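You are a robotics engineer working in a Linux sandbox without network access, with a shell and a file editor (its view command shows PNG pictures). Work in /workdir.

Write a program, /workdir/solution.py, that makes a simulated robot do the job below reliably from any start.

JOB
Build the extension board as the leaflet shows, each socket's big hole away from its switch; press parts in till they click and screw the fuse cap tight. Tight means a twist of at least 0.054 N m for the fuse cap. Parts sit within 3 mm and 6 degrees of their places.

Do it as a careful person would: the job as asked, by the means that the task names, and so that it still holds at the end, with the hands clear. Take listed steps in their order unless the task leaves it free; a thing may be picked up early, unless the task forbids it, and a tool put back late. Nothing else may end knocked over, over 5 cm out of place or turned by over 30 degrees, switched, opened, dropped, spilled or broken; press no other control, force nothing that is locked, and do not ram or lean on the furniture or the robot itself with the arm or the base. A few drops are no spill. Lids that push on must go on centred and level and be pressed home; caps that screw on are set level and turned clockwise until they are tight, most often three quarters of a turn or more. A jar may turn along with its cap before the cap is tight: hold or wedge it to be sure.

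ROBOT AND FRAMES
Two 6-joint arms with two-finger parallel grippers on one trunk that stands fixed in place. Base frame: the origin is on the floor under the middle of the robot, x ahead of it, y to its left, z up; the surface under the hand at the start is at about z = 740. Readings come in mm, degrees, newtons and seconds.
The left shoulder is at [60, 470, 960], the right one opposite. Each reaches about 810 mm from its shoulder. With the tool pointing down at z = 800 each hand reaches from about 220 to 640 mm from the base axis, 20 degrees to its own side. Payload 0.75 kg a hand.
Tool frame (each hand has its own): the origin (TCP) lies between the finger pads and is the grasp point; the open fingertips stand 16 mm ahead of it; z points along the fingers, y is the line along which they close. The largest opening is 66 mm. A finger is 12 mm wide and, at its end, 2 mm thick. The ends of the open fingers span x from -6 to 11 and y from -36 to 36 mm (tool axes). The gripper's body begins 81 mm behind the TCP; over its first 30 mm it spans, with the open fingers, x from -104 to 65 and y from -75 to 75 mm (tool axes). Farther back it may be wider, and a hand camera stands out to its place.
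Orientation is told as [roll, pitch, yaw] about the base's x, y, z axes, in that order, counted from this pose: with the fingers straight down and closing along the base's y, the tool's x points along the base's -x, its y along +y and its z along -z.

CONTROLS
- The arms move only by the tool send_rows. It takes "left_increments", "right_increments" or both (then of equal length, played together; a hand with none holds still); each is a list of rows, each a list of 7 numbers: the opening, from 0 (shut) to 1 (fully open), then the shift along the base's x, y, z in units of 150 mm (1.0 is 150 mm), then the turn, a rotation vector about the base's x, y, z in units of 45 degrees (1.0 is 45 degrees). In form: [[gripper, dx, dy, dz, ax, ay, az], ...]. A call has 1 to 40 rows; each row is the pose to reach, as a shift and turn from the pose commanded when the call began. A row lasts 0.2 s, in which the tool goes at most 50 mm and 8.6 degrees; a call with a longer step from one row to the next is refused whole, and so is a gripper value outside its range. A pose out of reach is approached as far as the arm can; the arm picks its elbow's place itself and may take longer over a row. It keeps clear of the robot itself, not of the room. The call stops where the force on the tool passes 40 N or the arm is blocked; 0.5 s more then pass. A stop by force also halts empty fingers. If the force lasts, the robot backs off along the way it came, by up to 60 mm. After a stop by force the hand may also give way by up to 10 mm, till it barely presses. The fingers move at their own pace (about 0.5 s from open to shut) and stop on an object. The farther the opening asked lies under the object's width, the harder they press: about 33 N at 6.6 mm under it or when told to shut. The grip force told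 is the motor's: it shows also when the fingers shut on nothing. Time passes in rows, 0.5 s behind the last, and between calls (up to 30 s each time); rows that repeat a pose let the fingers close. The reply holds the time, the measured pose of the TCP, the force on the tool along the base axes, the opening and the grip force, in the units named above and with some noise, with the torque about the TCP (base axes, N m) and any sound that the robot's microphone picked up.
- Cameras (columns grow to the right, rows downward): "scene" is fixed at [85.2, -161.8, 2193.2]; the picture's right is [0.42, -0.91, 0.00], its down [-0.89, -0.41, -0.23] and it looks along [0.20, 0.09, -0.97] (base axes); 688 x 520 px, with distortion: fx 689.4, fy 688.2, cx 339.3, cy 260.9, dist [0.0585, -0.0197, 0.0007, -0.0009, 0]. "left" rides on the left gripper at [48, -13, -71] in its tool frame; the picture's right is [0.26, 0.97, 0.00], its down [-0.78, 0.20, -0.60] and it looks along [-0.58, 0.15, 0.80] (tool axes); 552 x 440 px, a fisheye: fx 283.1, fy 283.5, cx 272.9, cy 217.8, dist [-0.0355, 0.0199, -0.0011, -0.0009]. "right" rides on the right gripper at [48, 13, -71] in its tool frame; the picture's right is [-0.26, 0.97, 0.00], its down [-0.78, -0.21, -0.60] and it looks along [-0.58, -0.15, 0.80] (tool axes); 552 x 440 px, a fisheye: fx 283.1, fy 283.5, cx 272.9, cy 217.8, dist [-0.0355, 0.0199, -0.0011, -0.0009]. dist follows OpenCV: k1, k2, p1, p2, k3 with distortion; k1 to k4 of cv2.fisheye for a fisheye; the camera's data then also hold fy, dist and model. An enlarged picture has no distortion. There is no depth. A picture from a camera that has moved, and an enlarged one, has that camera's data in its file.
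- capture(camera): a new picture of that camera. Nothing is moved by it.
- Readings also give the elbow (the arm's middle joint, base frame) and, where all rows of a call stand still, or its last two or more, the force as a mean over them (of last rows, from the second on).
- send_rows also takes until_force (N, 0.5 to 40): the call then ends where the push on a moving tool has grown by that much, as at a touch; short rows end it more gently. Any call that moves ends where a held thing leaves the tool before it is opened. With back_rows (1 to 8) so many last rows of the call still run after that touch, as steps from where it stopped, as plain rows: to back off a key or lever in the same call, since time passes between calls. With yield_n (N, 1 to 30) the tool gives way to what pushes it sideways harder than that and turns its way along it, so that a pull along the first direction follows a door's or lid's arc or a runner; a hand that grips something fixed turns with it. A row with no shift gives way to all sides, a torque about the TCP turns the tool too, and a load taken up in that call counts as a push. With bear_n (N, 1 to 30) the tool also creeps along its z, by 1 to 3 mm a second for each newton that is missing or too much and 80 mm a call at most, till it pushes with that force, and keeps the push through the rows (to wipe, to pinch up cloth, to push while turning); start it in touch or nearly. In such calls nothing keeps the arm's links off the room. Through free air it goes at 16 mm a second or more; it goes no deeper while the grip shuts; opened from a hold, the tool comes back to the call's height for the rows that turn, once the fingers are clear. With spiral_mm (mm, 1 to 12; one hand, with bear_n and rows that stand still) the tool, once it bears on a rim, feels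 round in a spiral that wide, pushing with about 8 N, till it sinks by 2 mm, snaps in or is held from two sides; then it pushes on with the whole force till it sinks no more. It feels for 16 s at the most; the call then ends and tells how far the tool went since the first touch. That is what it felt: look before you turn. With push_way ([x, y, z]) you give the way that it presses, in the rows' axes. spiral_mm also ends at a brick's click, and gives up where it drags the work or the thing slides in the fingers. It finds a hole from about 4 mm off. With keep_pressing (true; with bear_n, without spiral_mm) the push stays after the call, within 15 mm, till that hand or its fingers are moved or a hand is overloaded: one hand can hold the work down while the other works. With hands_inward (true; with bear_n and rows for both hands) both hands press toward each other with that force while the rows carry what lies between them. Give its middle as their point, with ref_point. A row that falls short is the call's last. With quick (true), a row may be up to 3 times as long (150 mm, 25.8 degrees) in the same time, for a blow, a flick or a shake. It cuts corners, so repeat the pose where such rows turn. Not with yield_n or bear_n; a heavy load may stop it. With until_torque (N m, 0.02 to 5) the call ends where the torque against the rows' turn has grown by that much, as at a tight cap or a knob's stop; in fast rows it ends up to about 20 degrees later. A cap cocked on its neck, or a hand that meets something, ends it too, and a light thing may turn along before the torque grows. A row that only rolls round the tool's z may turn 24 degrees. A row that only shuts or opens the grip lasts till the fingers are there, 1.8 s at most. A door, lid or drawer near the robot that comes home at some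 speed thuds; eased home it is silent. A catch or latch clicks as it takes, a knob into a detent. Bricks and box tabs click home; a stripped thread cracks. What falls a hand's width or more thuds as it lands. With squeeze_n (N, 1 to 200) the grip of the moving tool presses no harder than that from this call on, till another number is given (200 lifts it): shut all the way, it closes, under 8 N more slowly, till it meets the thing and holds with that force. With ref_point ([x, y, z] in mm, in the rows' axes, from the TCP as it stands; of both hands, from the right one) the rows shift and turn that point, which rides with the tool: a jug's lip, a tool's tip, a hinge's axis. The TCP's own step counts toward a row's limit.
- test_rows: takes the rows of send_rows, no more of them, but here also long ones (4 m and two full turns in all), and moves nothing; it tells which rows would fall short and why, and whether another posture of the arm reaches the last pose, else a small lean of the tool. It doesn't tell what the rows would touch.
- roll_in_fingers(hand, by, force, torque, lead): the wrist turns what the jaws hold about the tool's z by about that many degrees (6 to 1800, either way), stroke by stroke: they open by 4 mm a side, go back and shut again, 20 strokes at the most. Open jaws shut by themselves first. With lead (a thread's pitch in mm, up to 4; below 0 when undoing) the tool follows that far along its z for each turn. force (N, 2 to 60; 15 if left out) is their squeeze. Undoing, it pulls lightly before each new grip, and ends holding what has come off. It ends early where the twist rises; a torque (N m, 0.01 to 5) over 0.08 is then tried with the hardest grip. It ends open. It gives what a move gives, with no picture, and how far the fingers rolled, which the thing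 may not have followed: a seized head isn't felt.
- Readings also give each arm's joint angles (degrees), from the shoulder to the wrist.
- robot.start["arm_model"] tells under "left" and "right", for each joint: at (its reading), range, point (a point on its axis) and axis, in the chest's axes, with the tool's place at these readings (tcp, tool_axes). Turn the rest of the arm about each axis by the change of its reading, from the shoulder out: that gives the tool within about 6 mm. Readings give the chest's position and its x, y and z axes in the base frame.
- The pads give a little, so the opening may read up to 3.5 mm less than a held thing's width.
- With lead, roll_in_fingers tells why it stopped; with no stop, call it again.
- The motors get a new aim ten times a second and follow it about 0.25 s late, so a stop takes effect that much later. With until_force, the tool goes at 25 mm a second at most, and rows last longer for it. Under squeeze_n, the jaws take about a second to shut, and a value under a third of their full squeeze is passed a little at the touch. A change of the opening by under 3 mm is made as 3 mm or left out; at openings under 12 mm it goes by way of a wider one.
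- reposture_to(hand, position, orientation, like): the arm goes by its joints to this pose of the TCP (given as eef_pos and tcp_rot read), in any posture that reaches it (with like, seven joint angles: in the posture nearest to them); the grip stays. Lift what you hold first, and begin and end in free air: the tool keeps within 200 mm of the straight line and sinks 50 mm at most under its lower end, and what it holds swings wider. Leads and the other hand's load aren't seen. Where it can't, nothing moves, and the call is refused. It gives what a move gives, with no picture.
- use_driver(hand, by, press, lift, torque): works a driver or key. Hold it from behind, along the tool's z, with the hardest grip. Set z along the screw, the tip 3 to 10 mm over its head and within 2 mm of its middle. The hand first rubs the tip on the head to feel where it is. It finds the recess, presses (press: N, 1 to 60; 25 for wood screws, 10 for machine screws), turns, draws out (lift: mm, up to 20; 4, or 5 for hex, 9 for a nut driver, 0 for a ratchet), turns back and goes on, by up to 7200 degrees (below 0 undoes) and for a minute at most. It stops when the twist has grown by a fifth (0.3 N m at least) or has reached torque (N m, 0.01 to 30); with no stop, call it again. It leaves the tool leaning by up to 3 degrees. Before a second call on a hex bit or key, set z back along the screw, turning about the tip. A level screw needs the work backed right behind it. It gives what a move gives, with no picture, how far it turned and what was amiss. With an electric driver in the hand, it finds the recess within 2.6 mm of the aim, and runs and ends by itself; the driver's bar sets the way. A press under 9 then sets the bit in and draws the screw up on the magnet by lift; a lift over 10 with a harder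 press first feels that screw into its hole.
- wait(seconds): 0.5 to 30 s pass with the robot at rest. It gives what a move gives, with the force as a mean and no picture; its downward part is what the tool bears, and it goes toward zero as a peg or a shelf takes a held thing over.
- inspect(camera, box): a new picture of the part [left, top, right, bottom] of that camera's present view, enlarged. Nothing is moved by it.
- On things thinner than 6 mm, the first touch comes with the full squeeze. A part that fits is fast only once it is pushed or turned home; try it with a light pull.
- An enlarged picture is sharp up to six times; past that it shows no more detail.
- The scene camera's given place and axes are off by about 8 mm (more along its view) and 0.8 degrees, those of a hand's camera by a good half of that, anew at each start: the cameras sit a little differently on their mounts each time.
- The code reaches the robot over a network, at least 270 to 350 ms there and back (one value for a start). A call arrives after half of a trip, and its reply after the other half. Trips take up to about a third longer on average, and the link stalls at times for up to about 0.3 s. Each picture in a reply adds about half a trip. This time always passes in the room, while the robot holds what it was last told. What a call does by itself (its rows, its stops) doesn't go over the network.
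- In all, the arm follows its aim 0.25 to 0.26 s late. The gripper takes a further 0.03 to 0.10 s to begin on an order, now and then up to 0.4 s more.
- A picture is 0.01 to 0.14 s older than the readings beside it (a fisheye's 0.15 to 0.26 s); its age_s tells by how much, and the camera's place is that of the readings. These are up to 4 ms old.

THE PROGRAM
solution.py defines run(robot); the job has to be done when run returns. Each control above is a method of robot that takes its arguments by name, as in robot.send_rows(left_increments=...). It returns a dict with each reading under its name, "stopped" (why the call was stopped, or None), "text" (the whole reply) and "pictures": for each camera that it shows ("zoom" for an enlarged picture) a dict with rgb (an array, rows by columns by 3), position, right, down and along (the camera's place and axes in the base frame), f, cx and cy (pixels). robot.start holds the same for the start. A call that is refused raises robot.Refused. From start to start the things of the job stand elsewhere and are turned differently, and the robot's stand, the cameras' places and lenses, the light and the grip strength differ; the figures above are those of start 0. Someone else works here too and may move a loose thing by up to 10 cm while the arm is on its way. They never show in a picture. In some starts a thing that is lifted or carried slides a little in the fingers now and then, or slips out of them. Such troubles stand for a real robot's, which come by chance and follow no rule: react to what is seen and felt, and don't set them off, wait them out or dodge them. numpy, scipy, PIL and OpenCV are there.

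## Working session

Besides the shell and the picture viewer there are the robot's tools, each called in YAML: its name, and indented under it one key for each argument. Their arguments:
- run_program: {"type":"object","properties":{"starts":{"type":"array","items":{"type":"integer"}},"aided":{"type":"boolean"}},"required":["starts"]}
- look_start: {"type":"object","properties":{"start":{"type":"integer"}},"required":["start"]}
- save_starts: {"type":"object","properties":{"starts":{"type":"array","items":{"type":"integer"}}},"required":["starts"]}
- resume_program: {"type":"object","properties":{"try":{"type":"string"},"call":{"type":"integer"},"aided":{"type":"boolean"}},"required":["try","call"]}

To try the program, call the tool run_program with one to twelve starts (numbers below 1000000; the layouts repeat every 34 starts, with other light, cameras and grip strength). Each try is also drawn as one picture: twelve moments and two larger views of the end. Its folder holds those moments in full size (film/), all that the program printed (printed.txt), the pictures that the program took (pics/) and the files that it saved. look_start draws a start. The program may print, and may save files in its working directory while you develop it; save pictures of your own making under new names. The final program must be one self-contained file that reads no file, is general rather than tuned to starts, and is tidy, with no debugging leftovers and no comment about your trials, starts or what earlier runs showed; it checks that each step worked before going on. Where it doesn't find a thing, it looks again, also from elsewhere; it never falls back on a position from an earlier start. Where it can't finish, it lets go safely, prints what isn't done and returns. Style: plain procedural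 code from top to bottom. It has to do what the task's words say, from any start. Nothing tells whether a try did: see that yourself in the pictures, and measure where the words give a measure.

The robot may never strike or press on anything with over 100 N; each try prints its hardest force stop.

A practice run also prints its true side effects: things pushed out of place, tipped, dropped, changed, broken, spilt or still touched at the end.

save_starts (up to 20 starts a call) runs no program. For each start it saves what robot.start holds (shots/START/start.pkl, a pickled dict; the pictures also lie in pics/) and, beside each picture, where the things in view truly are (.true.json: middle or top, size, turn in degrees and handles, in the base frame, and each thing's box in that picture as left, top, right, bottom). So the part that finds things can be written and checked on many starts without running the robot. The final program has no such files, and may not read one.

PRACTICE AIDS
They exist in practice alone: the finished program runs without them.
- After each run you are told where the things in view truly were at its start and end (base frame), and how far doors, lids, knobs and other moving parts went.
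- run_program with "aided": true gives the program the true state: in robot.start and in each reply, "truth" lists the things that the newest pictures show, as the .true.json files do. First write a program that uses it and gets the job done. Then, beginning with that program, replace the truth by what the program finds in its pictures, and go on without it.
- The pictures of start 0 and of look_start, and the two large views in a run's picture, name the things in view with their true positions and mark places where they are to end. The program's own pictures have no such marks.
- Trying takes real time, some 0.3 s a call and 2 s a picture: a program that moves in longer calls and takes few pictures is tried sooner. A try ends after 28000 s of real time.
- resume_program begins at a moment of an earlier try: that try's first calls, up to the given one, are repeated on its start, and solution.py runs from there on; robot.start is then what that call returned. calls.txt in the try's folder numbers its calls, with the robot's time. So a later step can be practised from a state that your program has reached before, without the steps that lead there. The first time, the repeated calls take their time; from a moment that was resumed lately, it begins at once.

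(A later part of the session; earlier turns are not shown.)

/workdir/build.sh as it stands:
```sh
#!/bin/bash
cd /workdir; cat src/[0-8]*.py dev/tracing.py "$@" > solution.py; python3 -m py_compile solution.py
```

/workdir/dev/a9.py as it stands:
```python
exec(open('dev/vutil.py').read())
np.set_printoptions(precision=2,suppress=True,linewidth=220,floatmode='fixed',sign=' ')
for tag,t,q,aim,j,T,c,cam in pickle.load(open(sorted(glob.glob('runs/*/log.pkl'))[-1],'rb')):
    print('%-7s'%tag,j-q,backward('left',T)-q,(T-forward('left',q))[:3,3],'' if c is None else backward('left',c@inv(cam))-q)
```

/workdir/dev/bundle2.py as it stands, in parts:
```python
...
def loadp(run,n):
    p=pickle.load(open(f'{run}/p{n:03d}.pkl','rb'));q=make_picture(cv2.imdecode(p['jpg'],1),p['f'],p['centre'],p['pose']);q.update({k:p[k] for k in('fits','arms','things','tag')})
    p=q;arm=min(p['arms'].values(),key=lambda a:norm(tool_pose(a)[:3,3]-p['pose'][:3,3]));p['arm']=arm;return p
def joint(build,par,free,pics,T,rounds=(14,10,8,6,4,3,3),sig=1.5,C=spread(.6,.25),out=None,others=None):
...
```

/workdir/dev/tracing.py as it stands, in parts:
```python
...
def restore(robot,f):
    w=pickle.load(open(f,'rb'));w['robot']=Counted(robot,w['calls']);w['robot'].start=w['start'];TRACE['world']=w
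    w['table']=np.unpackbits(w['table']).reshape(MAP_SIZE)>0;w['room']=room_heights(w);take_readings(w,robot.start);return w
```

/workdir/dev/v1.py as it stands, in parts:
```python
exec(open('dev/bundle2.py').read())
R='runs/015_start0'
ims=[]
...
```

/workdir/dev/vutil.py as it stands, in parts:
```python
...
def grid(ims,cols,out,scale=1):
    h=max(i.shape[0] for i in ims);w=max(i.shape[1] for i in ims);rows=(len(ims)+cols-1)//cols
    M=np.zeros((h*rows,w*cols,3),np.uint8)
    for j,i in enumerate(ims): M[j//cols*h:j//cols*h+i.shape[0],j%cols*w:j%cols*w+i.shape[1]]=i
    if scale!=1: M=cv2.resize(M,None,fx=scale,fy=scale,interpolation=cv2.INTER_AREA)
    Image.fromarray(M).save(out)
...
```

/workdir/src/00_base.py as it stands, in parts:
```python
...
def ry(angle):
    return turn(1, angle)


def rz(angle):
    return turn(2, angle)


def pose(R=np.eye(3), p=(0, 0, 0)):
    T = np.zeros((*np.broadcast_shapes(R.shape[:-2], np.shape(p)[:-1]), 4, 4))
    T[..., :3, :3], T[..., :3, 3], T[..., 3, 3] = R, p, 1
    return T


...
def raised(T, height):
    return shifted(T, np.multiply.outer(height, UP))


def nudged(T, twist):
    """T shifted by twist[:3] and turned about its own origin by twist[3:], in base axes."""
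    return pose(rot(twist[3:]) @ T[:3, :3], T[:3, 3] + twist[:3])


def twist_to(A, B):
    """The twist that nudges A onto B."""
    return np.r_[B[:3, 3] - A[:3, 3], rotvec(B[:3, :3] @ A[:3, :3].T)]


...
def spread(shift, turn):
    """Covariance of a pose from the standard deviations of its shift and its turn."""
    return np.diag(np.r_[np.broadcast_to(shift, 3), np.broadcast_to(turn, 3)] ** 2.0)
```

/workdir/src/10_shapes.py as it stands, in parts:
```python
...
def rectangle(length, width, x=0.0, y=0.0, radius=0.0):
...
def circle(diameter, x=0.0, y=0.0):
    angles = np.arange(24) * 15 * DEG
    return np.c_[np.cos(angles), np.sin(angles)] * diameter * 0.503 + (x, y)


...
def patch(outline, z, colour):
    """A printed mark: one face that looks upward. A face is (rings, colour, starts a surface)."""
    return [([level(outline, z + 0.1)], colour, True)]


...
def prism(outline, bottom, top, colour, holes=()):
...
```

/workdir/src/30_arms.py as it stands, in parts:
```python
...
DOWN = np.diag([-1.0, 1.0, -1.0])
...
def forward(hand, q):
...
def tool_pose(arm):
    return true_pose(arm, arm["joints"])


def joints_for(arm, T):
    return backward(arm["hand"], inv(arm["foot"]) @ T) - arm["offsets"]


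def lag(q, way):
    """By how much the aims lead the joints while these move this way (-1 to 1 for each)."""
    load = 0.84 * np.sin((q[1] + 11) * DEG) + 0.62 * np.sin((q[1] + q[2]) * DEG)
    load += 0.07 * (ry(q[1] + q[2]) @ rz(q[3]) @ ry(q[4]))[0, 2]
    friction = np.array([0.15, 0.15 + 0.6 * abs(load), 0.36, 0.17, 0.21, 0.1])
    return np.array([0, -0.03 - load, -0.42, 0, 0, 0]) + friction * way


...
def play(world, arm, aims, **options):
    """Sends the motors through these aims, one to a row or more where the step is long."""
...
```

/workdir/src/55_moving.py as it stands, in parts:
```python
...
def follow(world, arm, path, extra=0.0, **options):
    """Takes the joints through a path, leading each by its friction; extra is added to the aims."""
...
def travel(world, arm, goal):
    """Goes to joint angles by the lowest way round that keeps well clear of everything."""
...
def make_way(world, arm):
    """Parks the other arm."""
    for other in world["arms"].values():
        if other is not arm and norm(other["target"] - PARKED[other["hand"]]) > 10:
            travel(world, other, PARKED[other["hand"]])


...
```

resume_program:
  try: "013_start0"
  call: 62

```text
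start 0: the program ran to its end; ended at 306 s after 57 calls; force stops 0; side effects: none; picture: runs/020_start0/film.png
truly, at the start (base frame, mm): board shell middle [438.0, 24.0, 757.0], turned -91.0 degrees; earth rail middle [377.0, 322.0, 748.0], turned -67.0 degrees; neutral rail middle [305.0, 364.0, 748.0], turned 87.0 degrees; live rail middle [247.0, 272.0, 748.0], turned 89.0 degrees; surge guard middle [242.0, -253.0, 748.0], turned 26.0 degrees; grid frame middle [564.0, 444.0, 746.0], turned -69.0 degrees; socket module middle [594.0, 174.0, 754.0], turned 115.0 degrees; switch module middle [458.0, -195.0, 751.0], turned 3.0 degrees; socket module middle [311.0, 103.0, 754.0], turned -75.0 degrees; switch module middle [285.0, -402.0, 751.0], turned 12.0 degrees; socket module middle [333.0, 35.0, 754.0], turned 176.0 degrees; switch module middle [342.0, -306.0, 751.0], turned 134.0 degrees; socket module middle [325.0, -158.0, 754.0], turned 103.0 degrees; switch module middle [387.0, -382.0, 751.0], turned -23.0 degrees; charging module middle [303.0, -91.0, 751.0], turned -168.0 degrees; pilot lamp middle [556.0, 267.0, 747.0], turned 33.0 degrees
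truly, at the end (base frame, mm): board shell middle [438.0, 24.0, 757.0], turned -91.0 degrees; earth rail middle [377.0, 322.0, 748.0], turned -67.0 degrees; neutral rail middle [305.0, 364.0, 748.0], turned 87.0 degrees; live rail middle [247.0, 272.0, 748.0], turned 89.0 degrees; cartridge fuse middle [596.0, -76.0, 760.0], turned -77.0 degrees; surge guard middle [242.0, -253.0, 748.0], turned 26.0 degrees; grid frame middle [564.0, 444.0, 746.0], turned -69.0 degrees; socket module middle [594.0, 174.0, 754.0], turned 115.0 degrees; switch module middle [458.0, -195.0, 751.0], turned 3.0 degrees; socket module middle [311.0, 103.0, 754.0], turned -75.0 degrees; switch module middle [285.0, -402.0, 751.0], turned 12.0 degrees; socket module middle [333.0, 35.0, 754.0], turned 176.0 degrees; switch module middle [342.0, -306.0, 751.0], turned 134.0 degrees; socket module middle [325.0, -158.0, 754.0], turned 103.0 degrees; switch module middle [387.0, -382.0, 751.0], turned -23.0 degrees; charging module middle [303.0, -91.0, 751.0], turned -168.0 degrees
[67] ROBOT capture taken
[73] ROBOT capture taken
[76] ROBOT capture taken
[82] ROBOT capture taken
[85] ROBOT capture taken
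[91] ROBOT capture taken
[95] ROBOT capture taken
[101] ROBOT capture taken
[104] ROBOT capture taken
[110] ROBOT capture taken
[113] ROBOT capture taken
[119] ROBOT capture taken
```

```bash
cd /workdir; python3 dev/a9.py; cat runs/020_start0/pics/*left.json | head -40 | tr -d '\n ' | cut -c1-700
```

```text
arrive  [ 0.05  0.24 -0.03 -0.14  0.17  0.17] [ 0.11  0.28 -0.15 -0.16  0.28  0.07] [-0.26  0.80 -1.68] [-0.07  0.27 -0.01 -0.21  0.34 -0.10]
release [ 0.05  0.24 -0.03  0.16 -0.03 -0.03] [ 0.10  0.27 -0.06  0.10 -0.11 -0.09] [ 0.94  0.70 -2.08] 
wait    [ 0.05  0.24 -0.03  0.16 -0.13 -0.03] [ 0.09  0.27 -0.10  0.09 -0.07 -0.10] [ 0.94  0.60 -1.88] 
wait    [ 0.05  0.14 -0.03  0.06 -0.13 -0.03] [ 0.11  0.19 -0.01  0.03 -0.16 -0.06] [ 0.94  0.60 -1.68] 
wait    [ 0.05  0.14 -0.03  0.06 -0.13 -0.03] [ 0.04  0.07  0.13  0.11 -0.24 -0.14] [ 0.54  0.50 -1.28] [-0.12  0.16  0.03  0.03 -0.03 -0.31]
arrive  [ 0.15 -0.06  0.07 -0.24 -0.13  0.17] [ 0.18 -0.09  0.03 -0.29 -0.17  0.11] [ 0.84  0.00  0.62] [-0.03 -0.07  0.15 -0.27 -0.08 -0.12]
release [ 0.15 -0.06  0.07  0.06 -0.23 -0.03] [ 0.14 -0.06  0.01 -0.01 -0.16 -0.00] [ 1.24  0.50  0.42] 
wait    [ 0.15 -0.06  0.17  0.06 -0.23 -0.03] [ 0.15 -0.04  0.08 -0.01 -0.24  0.00] [ 1.24  0.60 -0.08] 
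wait    [ 0.15 -0.16  0.17  0.06 -0.23 -0.03] [ 0.14 -0.08  0.13 -0.01 -0.25 -0.01] [ 1.04  0.60  0.02] 
wait    [ 0.15 -0.16  0.27  0.06 -0.33 -0.03] [ 0.13 -0.09  0.15 -0.01 -0.26 -0.02] [ 0.94  0.60  0.02] [-0.08 -0.17  0.34 -0.01 -0.19 -0.26]
arrive  [ 0.15 -0.06 -0.13 -0.24  0.07  0.17] [ 0.22 -0.04 -0.13 -0.31  0.07  0.15] [ 0.94  0.30  0.92] [-0.01  0.00 -0.03 -0.31  0.15 -0.11]
release [ 0.15  0.04 -0.03 -0.04 -0.13 -0.03] [ 0.15  0.00 -0.01 -0.08 -0.28 -0.07] [ 1.44  0.10 -0.08] 
wait    [ 0.15 -0.06  0.07 -0.04 -0.23 -0.03] [ 0.12  0.03 -0.02 -0.02 -0.20 -0.12] [ 1.24  0.20 -0.18] 
wait    [ 0.15 -0.06  0.07 -0.04 -0.23 -0.03] [ 0.11 -0.03  0.05 -0.02 -0.23 -0.13] [ 1.04  0.30 -0.08] 
wait    [ 0.15 -0.06  0.07 -0.04 -0.23 -0.03] [ 0.11 -0.03  0.01 -0.02 -0.19 -0.14] [ 1.04  0.20  0.12] [-0.08 -0.07  0.08 -0.06 -0.06 -0.32]
arrive  [ 0.01  0.07  0.04  0.16 -0.29 -0.31] [-0.02  0.10 -0.04  0.11 -0.18 -0.37] [ 0.75 -0.13 -0.37] [-0.25 -0.26  0.52  0.45 -0.25 -0.83]
release [ 0.01  0.07  0.04 -0.04 -0.19  0.19] [-0.03  0.11 -0.03  0.02 -0.09  0.07] [ 0.25 -0.23 -0.47] 
wait    [ 0.01  0.07 -0.06 -0.04 -0.19  0.19] [ 0.01  0.10 -0.06 -0.10 -0.10  0.19] [ 0.45 -0.43 -0.27] 
wait    [ 0.01  0.07 -0.06 -0.04 -0.19  0.19] [-0.03  0.06 -0.06 -0.02 -0.15  0.10] [ 0.65 -0.53 -0.07] 
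wait    [ 0.01  0.07 -0.06 -0.04 -0.19  0.19] [-0.03  0.05 -0.10 -0.02 -0.10  0.09] [ 0.75 -0.63  0.13] [-0.22 -0.30  0.44  0.27 -0.16 -0.29]
arrive  [-0.09 -0.03 -0.06  0.06 -0.19 -0.21] [-0.05 -0.06 -0.07  0.07 -0.12 -0.19] [ 0.85 -0.53  0.63] [-0.27 -0.34  0.43  0.40 -0.19 -0.71]
release [-0.09 -0.03 -0.06  0.16 -0.09 -0.21] [-0.09 -0.06 -0.03  0.12 -0.03 -0.26] [ 0.25 -0.33  0.43] 
wait    [-0.09 -0.03  0.04  0.06 -0.09 -0.21] [-0.02 -0.05 -0.04 -0.07  0.01 -0.07] [ 0.15 -0.43  0.43] 
wait    [-0.09 -0.13  0.04  0.06 -0.09 -0.21] [-0.06 -0.10  0.02  0.00 -0.10 -0.25] [ 0.15 -0.43  0.43] 
wait    [ 0.01 -0.13  0.04 -0.04 -0.09 -0.21] [-0.06 -0.11  0.02  0.00 -0.08 -0.26] [ 0.15 -0.43  0.53] [-0.24 -0.40  0.49  0.32 -0.11 -0.65]
arrive  [ 0.11 -0.03 -0.06  0.06 -0.19 -0.01] [ 0.07  0.03 -0.12  0.06 -0.15 -0.06] [ 1.45 -0.13  0.33] [-0.12 -0.36  0.48  0.37 -0.22 -0.55]
release [ 0.11 -0.03 -0.06  0.16 -0.09 -0.11] [ 0.05 -0.05  0.00  0.11 -0.07 -0.21] [ 0.55  0.37  0.23] 
wait    [ 0.01 -0.03 -0.06  0.16 -0.09 -0.11] [ 0.05 -0.04 -0.06  0.12 -0.02 -0.22] [ 0.75  0.27  0.43] 
wait    [ 0.01 -0.03 -0.16  0.16  0.01 -0.11] [ 0.06 -0.03 -0.13  0.12  0.05 -0.12] [ 0.95  0.17  0.63] 
wait    [ 0.01 -0.03 -0.16  0.16  0.01 -0.11] [ 0.05 -0.02 -0.16  0.12  0.07 -0.13] [ 1.05  0.07  0.73] [-0.14 -0.36  0.35  0.49  0.01 -0.66]
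{"position":[414.1,172.3,931.3],"right":[0.9135,0.4063,-0.0212],"down":[0.3593,-0.7811,0.5107],"along":[0.191,-0.4741,-0.8595],"f":283.1,"cx":272.9,"cy":217.8,"fy":283.5,"dist":[-0.0355,0.0199,-0.0011,-0.0009],"model":"fisheye","age_s":0.231}{"position":[414.6,171.8,931.7],"right":[0.9132,0.4073,-0.0141],"down":[0.3557,-0.7796,0.5154],"along":[0.199,-0.4757,-0.8568],"f":283.1,"cx":272.9,"cy":217.8,"fy":283.5,"dist":[-0.0355,0.0199,-0.0011,-0.0009],"model":"fisheye","age_s":0.221}{"position":[414.5,172.1,932.9],"right":[0.9131,0.4073,-0.0179],"down":[0.3567,-0.7766,0.5193],"along":[0.1975,-0.4806,-0.8545],"f":283.1,"cx":272.9,"cy":217.8,"fy":283.5,"dist":[-0.0355,0.0199,-0.0011,-0.0009],"mode
```

```bash
cd /workdir; cat > dev/e16.py <<'EOF'
def run(robot):
    world=restore(robot,'/workdir/runs/013_start0/ck_cal.pkl');make_way(world,world['arms']['left']);arm=world['arms']['left']
    np.set_printoptions(precision=2,suppress=True,linewidth=220,floatmode='fixed',sign=' ')
    log=[]
    def J(): return np.array(world['robot'].r and world['robot'].last['left_joint angles'])[[0,1,3,4,5,6]]*(-1,1,1,-1,1,-1)
    T=pose(rz(-85)@ry(10)@DOWN,(440,120,860));q=joints_for(arm,T)
    travel(world,arm,q);base=q+lag(q,0);E=np.eye(6);out=open('out.txt','w')
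    for j in (5,3,4,0):
      for kick in (0,.45):
        play(world,arm,[base-E[j]]*3);v=[];steps=np.r_[np.arange(-.5,.51,.1),np.arange(.4,-.51,-.1)]
        for s in steps:
            play(world,arm,[base+E[j]*s+E[1]*kick,base+E[j]*s]);v.append((J()[j]+arm['joints'][j])/2-base[j]-s)
        print(j,kick,np.array(v),file=out)
    for kick in (0,):
        play(world,arm,[base-E[1]*2]*3);v=[]
        for s in np.arange(0,1.5,.05)+.3:
            play(world,arm,[base+E[1]*s]);v.append(forward('left',arm['joints'])[2,3]-forward('left',base+E[1]*s)[2,3])
        print('z',np.array(v),file=out)
    out.close();print(open('out.txt').read())
EOF
./build.sh dev/e16.py
```

```text
(no output)
```

resume_program:
  try: "013_start0"
  call: 62

```text
start 0: the program ran to its end; ended at 460 s after 209 calls; force stops 0; side effects: none; picture: runs/021_start0/film.png
truly, at the start (base frame, mm): board shell middle [438.0, 24.0, 757.0], turned -91.0 degrees; earth rail middle [377.0, 322.0, 748.0], turned -67.0 degrees; neutral rail middle [305.0, 364.0, 748.0], turned 87.0 degrees; live rail middle [247.0, 272.0, 748.0], turned 89.0 degrees; surge guard middle [242.0, -253.0, 748.0], turned 26.0 degrees; grid frame middle [564.0, 444.0, 746.0], turned -69.0 degrees; socket module middle [594.0, 174.0, 754.0], turned 115.0 degrees; switch module middle [458.0, -195.0, 751.0], turned 3.0 degrees; socket module middle [311.0, 103.0, 754.0], turned -75.0 degrees; switch module middle [285.0, -402.0, 751.0], turned 12.0 degrees; socket module middle [333.0, 35.0, 754.0], turned 176.0 degrees; switch module middle [342.0, -306.0, 751.0], turned 134.0 degrees; socket module middle [325.0, -158.0, 754.0], turned 103.0 degrees; switch module middle [387.0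, -382.0, 751.0], turned -23.0 degrees; charging module middle [303.0, -91.0, 751.0], turned -168.0 degrees; pilot lamp middle [556.0, 267.0, 747.0], turned 33.0 degrees
truly, at the end (base frame, mm): board shell middle [438.0, 24.0, 757.0], turned -91.0 degrees; earth rail middle [377.0, 322.0, 748.0], turned -67.0 degrees; neutral rail middle [305.0, 364.0, 748.0], turned 87.0 degrees; live rail middle [247.0, 272.0, 748.0], turned 89.0 degrees; cartridge fuse middle [596.0, -76.0, 760.0], turned -77.0 degrees; surge guard middle [242.0, -253.0, 748.0], turned 26.0 degrees; grid frame middle [564.0, 444.0, 746.0], turned -69.0 degrees; socket module middle [594.0, 174.0, 754.0], turned 115.0 degrees; switch module middle [458.0, -195.0, 751.0], turned 3.0 degrees; socket module middle [311.0, 103.0, 754.0], turned -75.0 degrees; switch module middle [285.0, -402.0, 751.0], turned 12.0 degrees; socket module middle [333.0, 35.0, 754.0], turned 176.0 degrees; switch module middle [342.0, -306.0, 751.0], turned 134.0 degrees; socket module middle [325.0, -158.0, 754.0], turned 103.0 degrees; switch module middle [387.0, -382.0, 751.0], turned -23.0 degrees; charging module middle [303.0, -91.0, 751.0], turned -168.0 degrees
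5 0 [-0.26 -0.37 -0.33 -0.38 -0.34 -0.30 -0.33 -0.23 -0.31 -0.22 -0.33 -0.13 -0.03  0.06  0.16  0.26  0.36  0.22  0.32  0.42  0.52]
5 0.45 [-0.03 -0.15 -0.16 -0.24 -0.16 -0.06  0.03 -0.07 -0.16  0.04 -0.06  0.03  0.14  0.25 -0.03  0.04  0.14  0.26  0.36  0.04  0.16]
3 0 [-0.14 -0.24  0.08 -0.02 -0.07 -0.16 -0.26 -0.36 -0.04 -0.14 -0.24 -0.14  0.01  0.11  0.14  0.24  0.38 -0.03  0.07  0.17  0.24]
3 0.45 [-0.23 -0.33 -0.17 -0.19 -0.26  0.03 -0.08 -0.18 -0.28  0.04 -0.05  0.08  0.15  0.04  0.11 -0.05  0.07  0.16 -0.06  0.07  0.16]
4 0 [-0.43 -0.50 -0.59  0.30  0.21  0.13 -0.07 -0.17 -0.11 -0.16 -0.25 -0.16  0.02  0.14  0.24  0.03 -0.03  0.07  0.17  0.22  0.36]
4 0.45 [-0.05 -0.26 -0.27 -0.21 -0.12  0.11  0.02  0.16  0.16  0.15  0.04  0.04 -0.13  0.21  0.13  0.05  0.17 -0.09  0.16  0.13  0.11]
0 0 [-0.22 -0.18 -0.28 -0.26 -0.23 -0.07 -0.14 -0.05 -0.14 -0.06 -0.16 -0.05  0.05  0.15  0.25  0.34  0.34  0.34  0.35  0.26  0.17]
0 0.45 [-0.24 -0.26 -0.27 -0.27 -0.15 -0.24 -0.14 -0.23 -0.23 -0.12 -0.15 -0.07  0.03  0.13  0.23  0.16  0.12  0.18  0.14  0.23  0.16]
z [-5.90 -6.76 -6.42 -6.17 -5.83 -5.59 -5.35 -5.51 -5.17 -4.83 -4.59 -4.24 -4.30 -4.06 -3.92 -3.78 -3.54 -3.30 -3.06 -3.02 -5.68 -5.44 -5.10 -4.96 -4.72 -4.58 -5.34 -5.20 -4.76 -4.52]
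```

```bash
cd /workdir; cat > dev/e17.py <<'EOF'
def run(robot):
    world=restore(robot,'/workdir/runs/013_start0/ck_cal.pkl');make_way(world,world['arms']['left']);arm=world['arms']['left']
    np.set_printoptions(precision=2,suppress=True,linewidth=220,floatmode='fixed',sign=' ')
    rng=np.random.default_rng(0)
    for p,R in (((440,120,860),rz(-85)@ry(10)),((430,-70,860),rz(-45)@ry(-20)@rz(45))):
        T0=pose(R@DOWN,p);q=joints_for(arm,T0);print(q)
        travel(world,arm,joints_for(arm,raised(T0,40)))
        for name,h,m,prof in (('ease',8,.4,[1,1,1,.75,.5,.3,.15,.05,0]),('c3',12,.8,[1,1,1,.67,.33,0]),('c2',12,.8,[1,1,1,.5,0]),('c5',20,1.5,[1,1,1,.8,.6,.4,.2,0]),('c1',10,.6,[1,1,1,0]),('c6',12,.9,[1,1,1,.83,.67,.5,.33,.17,0])):
            E=[];D=[]
            for k in range(7):
                T=nudged(T0,rng.normal(size=6)*.3);q=joints_for(arm,T)
                rise=joints_for(arm,raised(T,h))-q;rise=np.where(rise<-.1,-1,1)*np.maximum(np.abs(rise),m)
                follow(world,arm,q+rise*np.array(prof)[:,None]);a=tool_pose(arm);E.append(twist_to(T,a))
                follow(world,arm,[joints_for(arm,raised(T,-d)) for d in ((3,6) if k%2 else (6,))]);D.append(twist_to(a,tool_pose(arm)))
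            print('%-4s'%name,np.mean(E,0)[:3],np.std(E,0),'down',np.mean(D,0)[:3],np.std(D,0)[:3])
EOF
./build.sh dev/e17.py
```

```text
(no output)
```

resume_program:
  try: "013_start0"
  call: 62

```text
start 0: the program ran to its end; ended at 502 s after 171 calls; force stops 0; side effects: none; picture: runs/022_start0/film.png
truly, at the start (base frame, mm): board shell middle [438.0, 24.0, 757.0], turned -91.0 degrees; earth rail middle [377.0, 322.0, 748.0], turned -67.0 degrees; neutral rail middle [305.0, 364.0, 748.0], turned 87.0 degrees; live rail middle [247.0, 272.0, 748.0], turned 89.0 degrees; surge guard middle [242.0, -253.0, 748.0], turned 26.0 degrees; grid frame middle [564.0, 444.0, 746.0], turned -69.0 degrees; socket module middle [594.0, 174.0, 754.0], turned 115.0 degrees; switch module middle [458.0, -195.0, 751.0], turned 3.0 degrees; socket module middle [311.0, 103.0, 754.0], turned -75.0 degrees; switch module middle [285.0, -402.0, 751.0], turned 12.0 degrees; socket module middle [333.0, 35.0, 754.0], turned 176.0 degrees; switch module middle [342.0, -306.0, 751.0], turned 134.0 degrees; socket module middle [325.0, -158.0, 754.0], turned 103.0 degrees; switch module middle [387.0, -382.0, 751.0], turned -23.0 degrees; charging module middle [303.0, -91.0, 751.0], turned -168.0 degrees; pilot lamp middle [556.0, 267.0, 747.0], turned 33.0 degrees
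truly, at the end (base frame, mm): board shell middle [438.0, 24.0, 757.0], turned -91.0 degrees; earth rail middle [377.0, 322.0, 748.0], turned -67.0 degrees; neutral rail middle [305.0, 364.0, 748.0], turned 87.0 degrees; live rail middle [247.0, 272.0, 748.0], turned 89.0 degrees; cartridge fuse middle [596.0, -76.0, 760.0], turned -77.0 degrees; surge guard middle [242.0, -253.0, 748.0], turned 26.0 degrees; grid frame middle [564.0, 444.0, 746.0], turned -69.0 degrees; socket module middle [594.0, 174.0, 754.0], turned 115.0 degrees; switch module middle [458.0, -195.0, 751.0], turned 3.0 degrees; socket module middle [311.0, 103.0, 754.0], turned -75.0 degrees; switch module middle [285.0, -402.0, 751.0], turned 12.0 degrees; socket module middle [333.0, 35.0, 754.0], turned 176.0 degrees; switch module middle [342.0, -306.0, 751.0], turned 134.0 degrees; socket module middle [325.0, -158.0, 754.0], turned 103.0 degrees; switch module middle [387.0, -382.0, 751.0], turned -23.0 degrees; charging module middle [303.0, -91.0, 751.0], turned -168.0 degrees
[-42.85  39.56  69.03   1.34  76.83  37.73]
ease [ 0.29 -0.18 -0.18] [ 0.38  0.40  0.54  0.13  0.11  0.10] down [ 0.02 -0.39 -5.40] [ 0.64  0.48  0.39]
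c3   [-0.12 -0.82  0.47] [ 0.45  0.26  0.58  0.12  0.13  0.11] down [ 0.17 -0.47 -5.86] [ 0.32  0.39  0.62]
c2   [-0.57 -1.66  0.47] [ 0.25  0.36  0.48  0.12  0.04  0.13] down [ 0.03 -0.35 -5.88] [ 0.48  0.20  0.28]
c5   [-0.37 -1.12 -0.01] [ 0.56  0.46  0.89  0.18  0.14  0.13] down [-0.08 -0.25 -5.64] [ 0.60  0.54  0.71]
c1   [-0.97 -1.59  0.66] [ 0.46  0.46  0.56  0.08  0.07  0.14] down [-0.09 -0.29 -6.27] [ 0.38  0.40  0.61]
c6   [-0.59 -1.57  0.32] [ 0.20  0.28  0.42  0.06  0.11  0.07] down [ 0.06 -0.25 -5.77] [ 0.27  0.21  0.50]
[-55.09  50.63  49.86  -0.76  57.64 -59.44]
ease [-1.43 -0.87 -1.71] [ 0.37  0.71  1.61  0.12  0.16  0.12] down [ 0.11 -0.70 -3.69] [ 0.33  0.68  1.42]
c3   [-1.48 -1.37 -0.26] [ 0.40  0.38  0.59  0.10  0.08  0.10] down [-0.01 -0.19 -5.14] [ 0.37  0.50  0.57]
c2   [-2.51 -2.09  0.15] [ 0.40  0.39  1.04  0.10  0.12  0.05] down [-0.02 -0.28 -5.61] [ 0.29  0.45  1.26]
c5   [-1.44 -0.63 -0.86] [ 0.55  0.87  2.12  0.36  0.21  0.13] down [ 0.25 -0.72 -4.69] [ 0.52  0.76  2.28]
c1   [-1.65 -1.28  0.12] [ 0.47  0.28  1.22  0.10  0.14  0.16] down [-0.59 -0.47 -5.49] [ 0.39  0.25  1.06]
c6   [-1.67 -1.14 -0.48] [ 0.44  0.63  0.72  0.19  0.09  0.16] down [ 0.07 -0.51 -4.98] [ 0.49  0.45  0.53]
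```

```bash
cd /workdir; for r in 017_start0 019_start0 020_start0 021_start0 022_start0 011_start1 011_start4 011_start8 011_start9 011_start11 011_start14 011_start24 011_start32 013_start0; do echo $r $(ls -lt --time-style=+%T runs/$r | awk 'NR>1{print $6}' | sed -n '1p;$p') $(ls runs/$r/pics | wc -l) $(tail -1 runs/$r/calls.txt | cut -c1-60); done; ls -l --time-style=+%T dev/e1[2-7].py; ls -l --time-style=+%T runs/017_start0 | awk '{print $6,$7}' | sort | grep -v pkl | tr '\n' ' '; sed -n '60,80p' runs/017_start0/calls.txt | cut -c1-100
```

```text
017_start0 01:20:44 00:00:00 58 207 510.0 s inspect
019_start0 01:29:04 00:00:00 2 115 371.9 s send_rows
020_start0 01:31:30 00:00:00 50 119 305.9 s capture
021_start0 01:34:06 00:00:00 2 271 460.1 s send_rows
022_start0 01:36:41 00:00:00 2 233 501.5 s send_rows
011_start1 23:54:04 00:00:00 22 26 69.0 s reposture_to
011_start4 23:54:19 00:00:00 22 26 66.0 s reposture_to
011_start8 23:54:38 00:00:00 22 27 77.1 s reposture_to
011_start9 23:55:00 00:00:00 22 26 71.6 s reposture_to
011_start11 23:55:21 00:00:00 22 26 68.4 s reposture_to
011_start14 23:54:26 00:00:00 22 26 66.4 s reposture_to
011_start24 23:54:44 00:00:00 22 26 73.0 s reposture_to
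011_start32 23:55:50 00:00:00 22 27 78.4 s reposture_to
013_start0 00:31:31 00:00:00 80 106 298.5 s inspect
-rw-r--r-- 1 agent agent 2219 01:16:07 dev/e12.py
-rw-r--r-- 1 agent agent  925 01:22:43 dev/e13.py
-rw-r--r-- 1 agent agent 1375 01:27:30 dev/e14.py
-rw-r--r-- 1 agent agent 1269 01:30:19 dev/e15.py
-rw-r--r-- 1 agent agent 1158 01:32:06 dev/e16.py
-rw-r--r-- 1 agent agent 1272 01:34:40 dev/e17.py
  00:00:00 calls.txt 00:00:00 film.png 01:16:17 solution.py 01:16:28 o001.jpg 01:16:38 o002.jpg 01:16:46 o003.jpg 01:16:46 o004.jpg 01:16:55 o005.jpg 01:16:55 o006.jpg 01:17:20 o007.jpg 01:17:22 o008.jpg 01:17:25 o009.jpg 01:17:34 o010.jpg 01:17:41 o011.jpg 01:17:41 o012.jpg 01:17:45 o013.jpg 01:17:45 o014.jpg 01:18:07 o015.jpg 01:18:08 o016.jpg 01:18:11 o017.jpg 01:18:19 o018.jpg 01:18:29 o019.jpg 01:18:29 o020.jpg 01:18:36 o021.jpg 01:18:36 o022.jpg 01:18:58 o023.jpg 01:18:59 o024.jpg 01:19:05 o025.jpg 01:19:14 o026.jpg 01:19:18 o027.jpg 01:19:28 o028.jpg 01:19:36 o029.jpg 01:19:41 o030.jpg 01:19:41 o031.jpg 01:19:52 o032.jpg 01:19:52 o033.jpg 01:20:24 o034.jpg 01:20:25 o035.jpg 01:20:28 o036.jpg 01:20:28 pics 01:20:28 printed.txt 01:20:44 film 60 205.4 s inspect
61 208.4 s send_rows
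62 208.7 s inspect
63 213.8 s send_rows
64 220.7 s send_rows
65 221.0 s inspect
66 224.0 s send_rows
67 226.6 s send_rows
68 228.8 s send_rows
69 229.8 s reposture_to
70 230.9 s send_rows
71 231.9 s reposture_to
72 233.0 s send_rows
73 233.3 s inspect
74 234.8 s reposture_to
75 242.0 s send_rows
76 242.3 s inspect
77 245.6 s send_rows
78 248.2 s send_rows
79 250.8 s send_rows
80 251.1 s inspect
```

```bash
cd /workdir; cat > dev/b3.py <<'EOF'
exec(open('dev/bundle2.py').read())
R='runs/015_start0';IM=[]
def go(name,first,build,par,fixed=(),T=None,sel=range(6),**k):
    pics=[loadp(R,first+i) for i in sel];print(name)
    k={'rounds':(24,18,14,10,8,6,4,3,3),'C':spread(1.,.3),'sig':.7,**k}
    p,ims=joint(build,par,[k for k in par if k not in fixed],pics,pics[0]['fits'][0] if T is None else T(pics[0]['fits'][0]),**k);IM.extend(ims);return p
def bx(l,w,z0,z1,c,s,r,s0=None): return prism(rectangle(l-2*s,w-2*s,radius=r),z0+(s if s0 is None else s0),z1-s,c)
def mod(p,b,h,c): return prism(rectangle(b[0]-2*p['sb'],b[1]-2*p['sb'],radius=p['rb']),p['sb'],p['h']+p['s'],'dark')+bx(*h,p['h'],28,c,p['s'],p['r'])
M=dict(s=.3,sb=.2,r=.9,rb=.6,h=16)
go('socket',16,lambda p:mod(p,(36,40),(44,45),'white')+patch(circle(p['d1'],0,p['y1']),28+p['pz'],'black')+patch(circle(p['d2'],p['x2'],p['y2']),28+p['pz'],'black')+patch(circle(p['d2'],-p['x2'],p['y2']),28+p['pz'],'black'),
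   dict(M,d1=8.3,y1=11.8,d2=5.9,x2=9.5,y2=-10.4,pz=-.1),('pz',))
go('charger',30,lambda p:mod(p,(18,40),(22,45),'grey')+sum([patch(rectangle(p['fx'],p['fy'],0,k*p['y']),27.8,'white')+patch(rectangle(p['ux'],p['uy'],0,k*p['y']),27.9,'black') for k in(1,-1)],[]),
   dict(M,ux=5.4,uy=12.1,y=9.5,fx=7,fy=13.7))
go('surge',51,lambda p:bx(24,40,0,16,'orange',p['s'],p['r']),dict(s=.3,r=.9))
go('switch',58,lambda p:mod(p,(18,p['by']),(22,30),'white')+prism(rectangle(p['rx'],p['ry']),27.6,p['t2'],'rocker'),dict(M,by=25,rx=16,ry=24,t2=29))
grid(IM,6,f'v/a.png',.46)
EOF
python3 dev/b3.py
```

```text
socket
s=0.02(0.03) sb=0.29(0.03) r=1.34(0.05) rb=-0.11(0.04) h=16.11(0.05) d1=8.30(0.05) y1=11.69(0.04) d2=5.92(0.04) x2=9.50(0.03) y2=-10.50(0.04)
  scores [1.   0.89 0.88 0.92 0.89 0.83] z 740.2 tilt 0.1 E [0.49 0.31 0.14 0.05 0.06 0.06]
charger
s=0.07(0.02) sb=0.25(0.04) r=0.03(0.04) rb=0.04(0.03) h=15.84(0.04) ux=5.39(0.06) uy=12.02(0.07) y=9.46(0.04) fx=5.41(0.29) fy=13.42(0.58)
  scores [0.98 0.8  0.68 0.82 0.88 0.71] z 749.1 tilt 82.6 E [0.55 0.75 0.91 0.45 0.34 0.13]
surge
s=0.07(0.02) r=1.26(0.03)
  scores [1.   0.95 0.99 0.95 0.77 0.93] z 740.4 tilt 0.4 E [0.22 0.46 0.33 0.08 0.13 0.07]
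switch
s=0.23(0.02) sb=0.15(0.03) r=0.08(0.02) rb=0.01(0.02) h=15.52(0.04) by=24.87(0.05) rx=15.78(0.05) ry=23.69(0.07) t2=28.77(0.05)
  scores [0.79 0.75 0.9  0.58 0.8  0.7 ] z 750.2 tilt 82.8 E [0.48 1.03 0.72 0.33 0.58 0.23]
```

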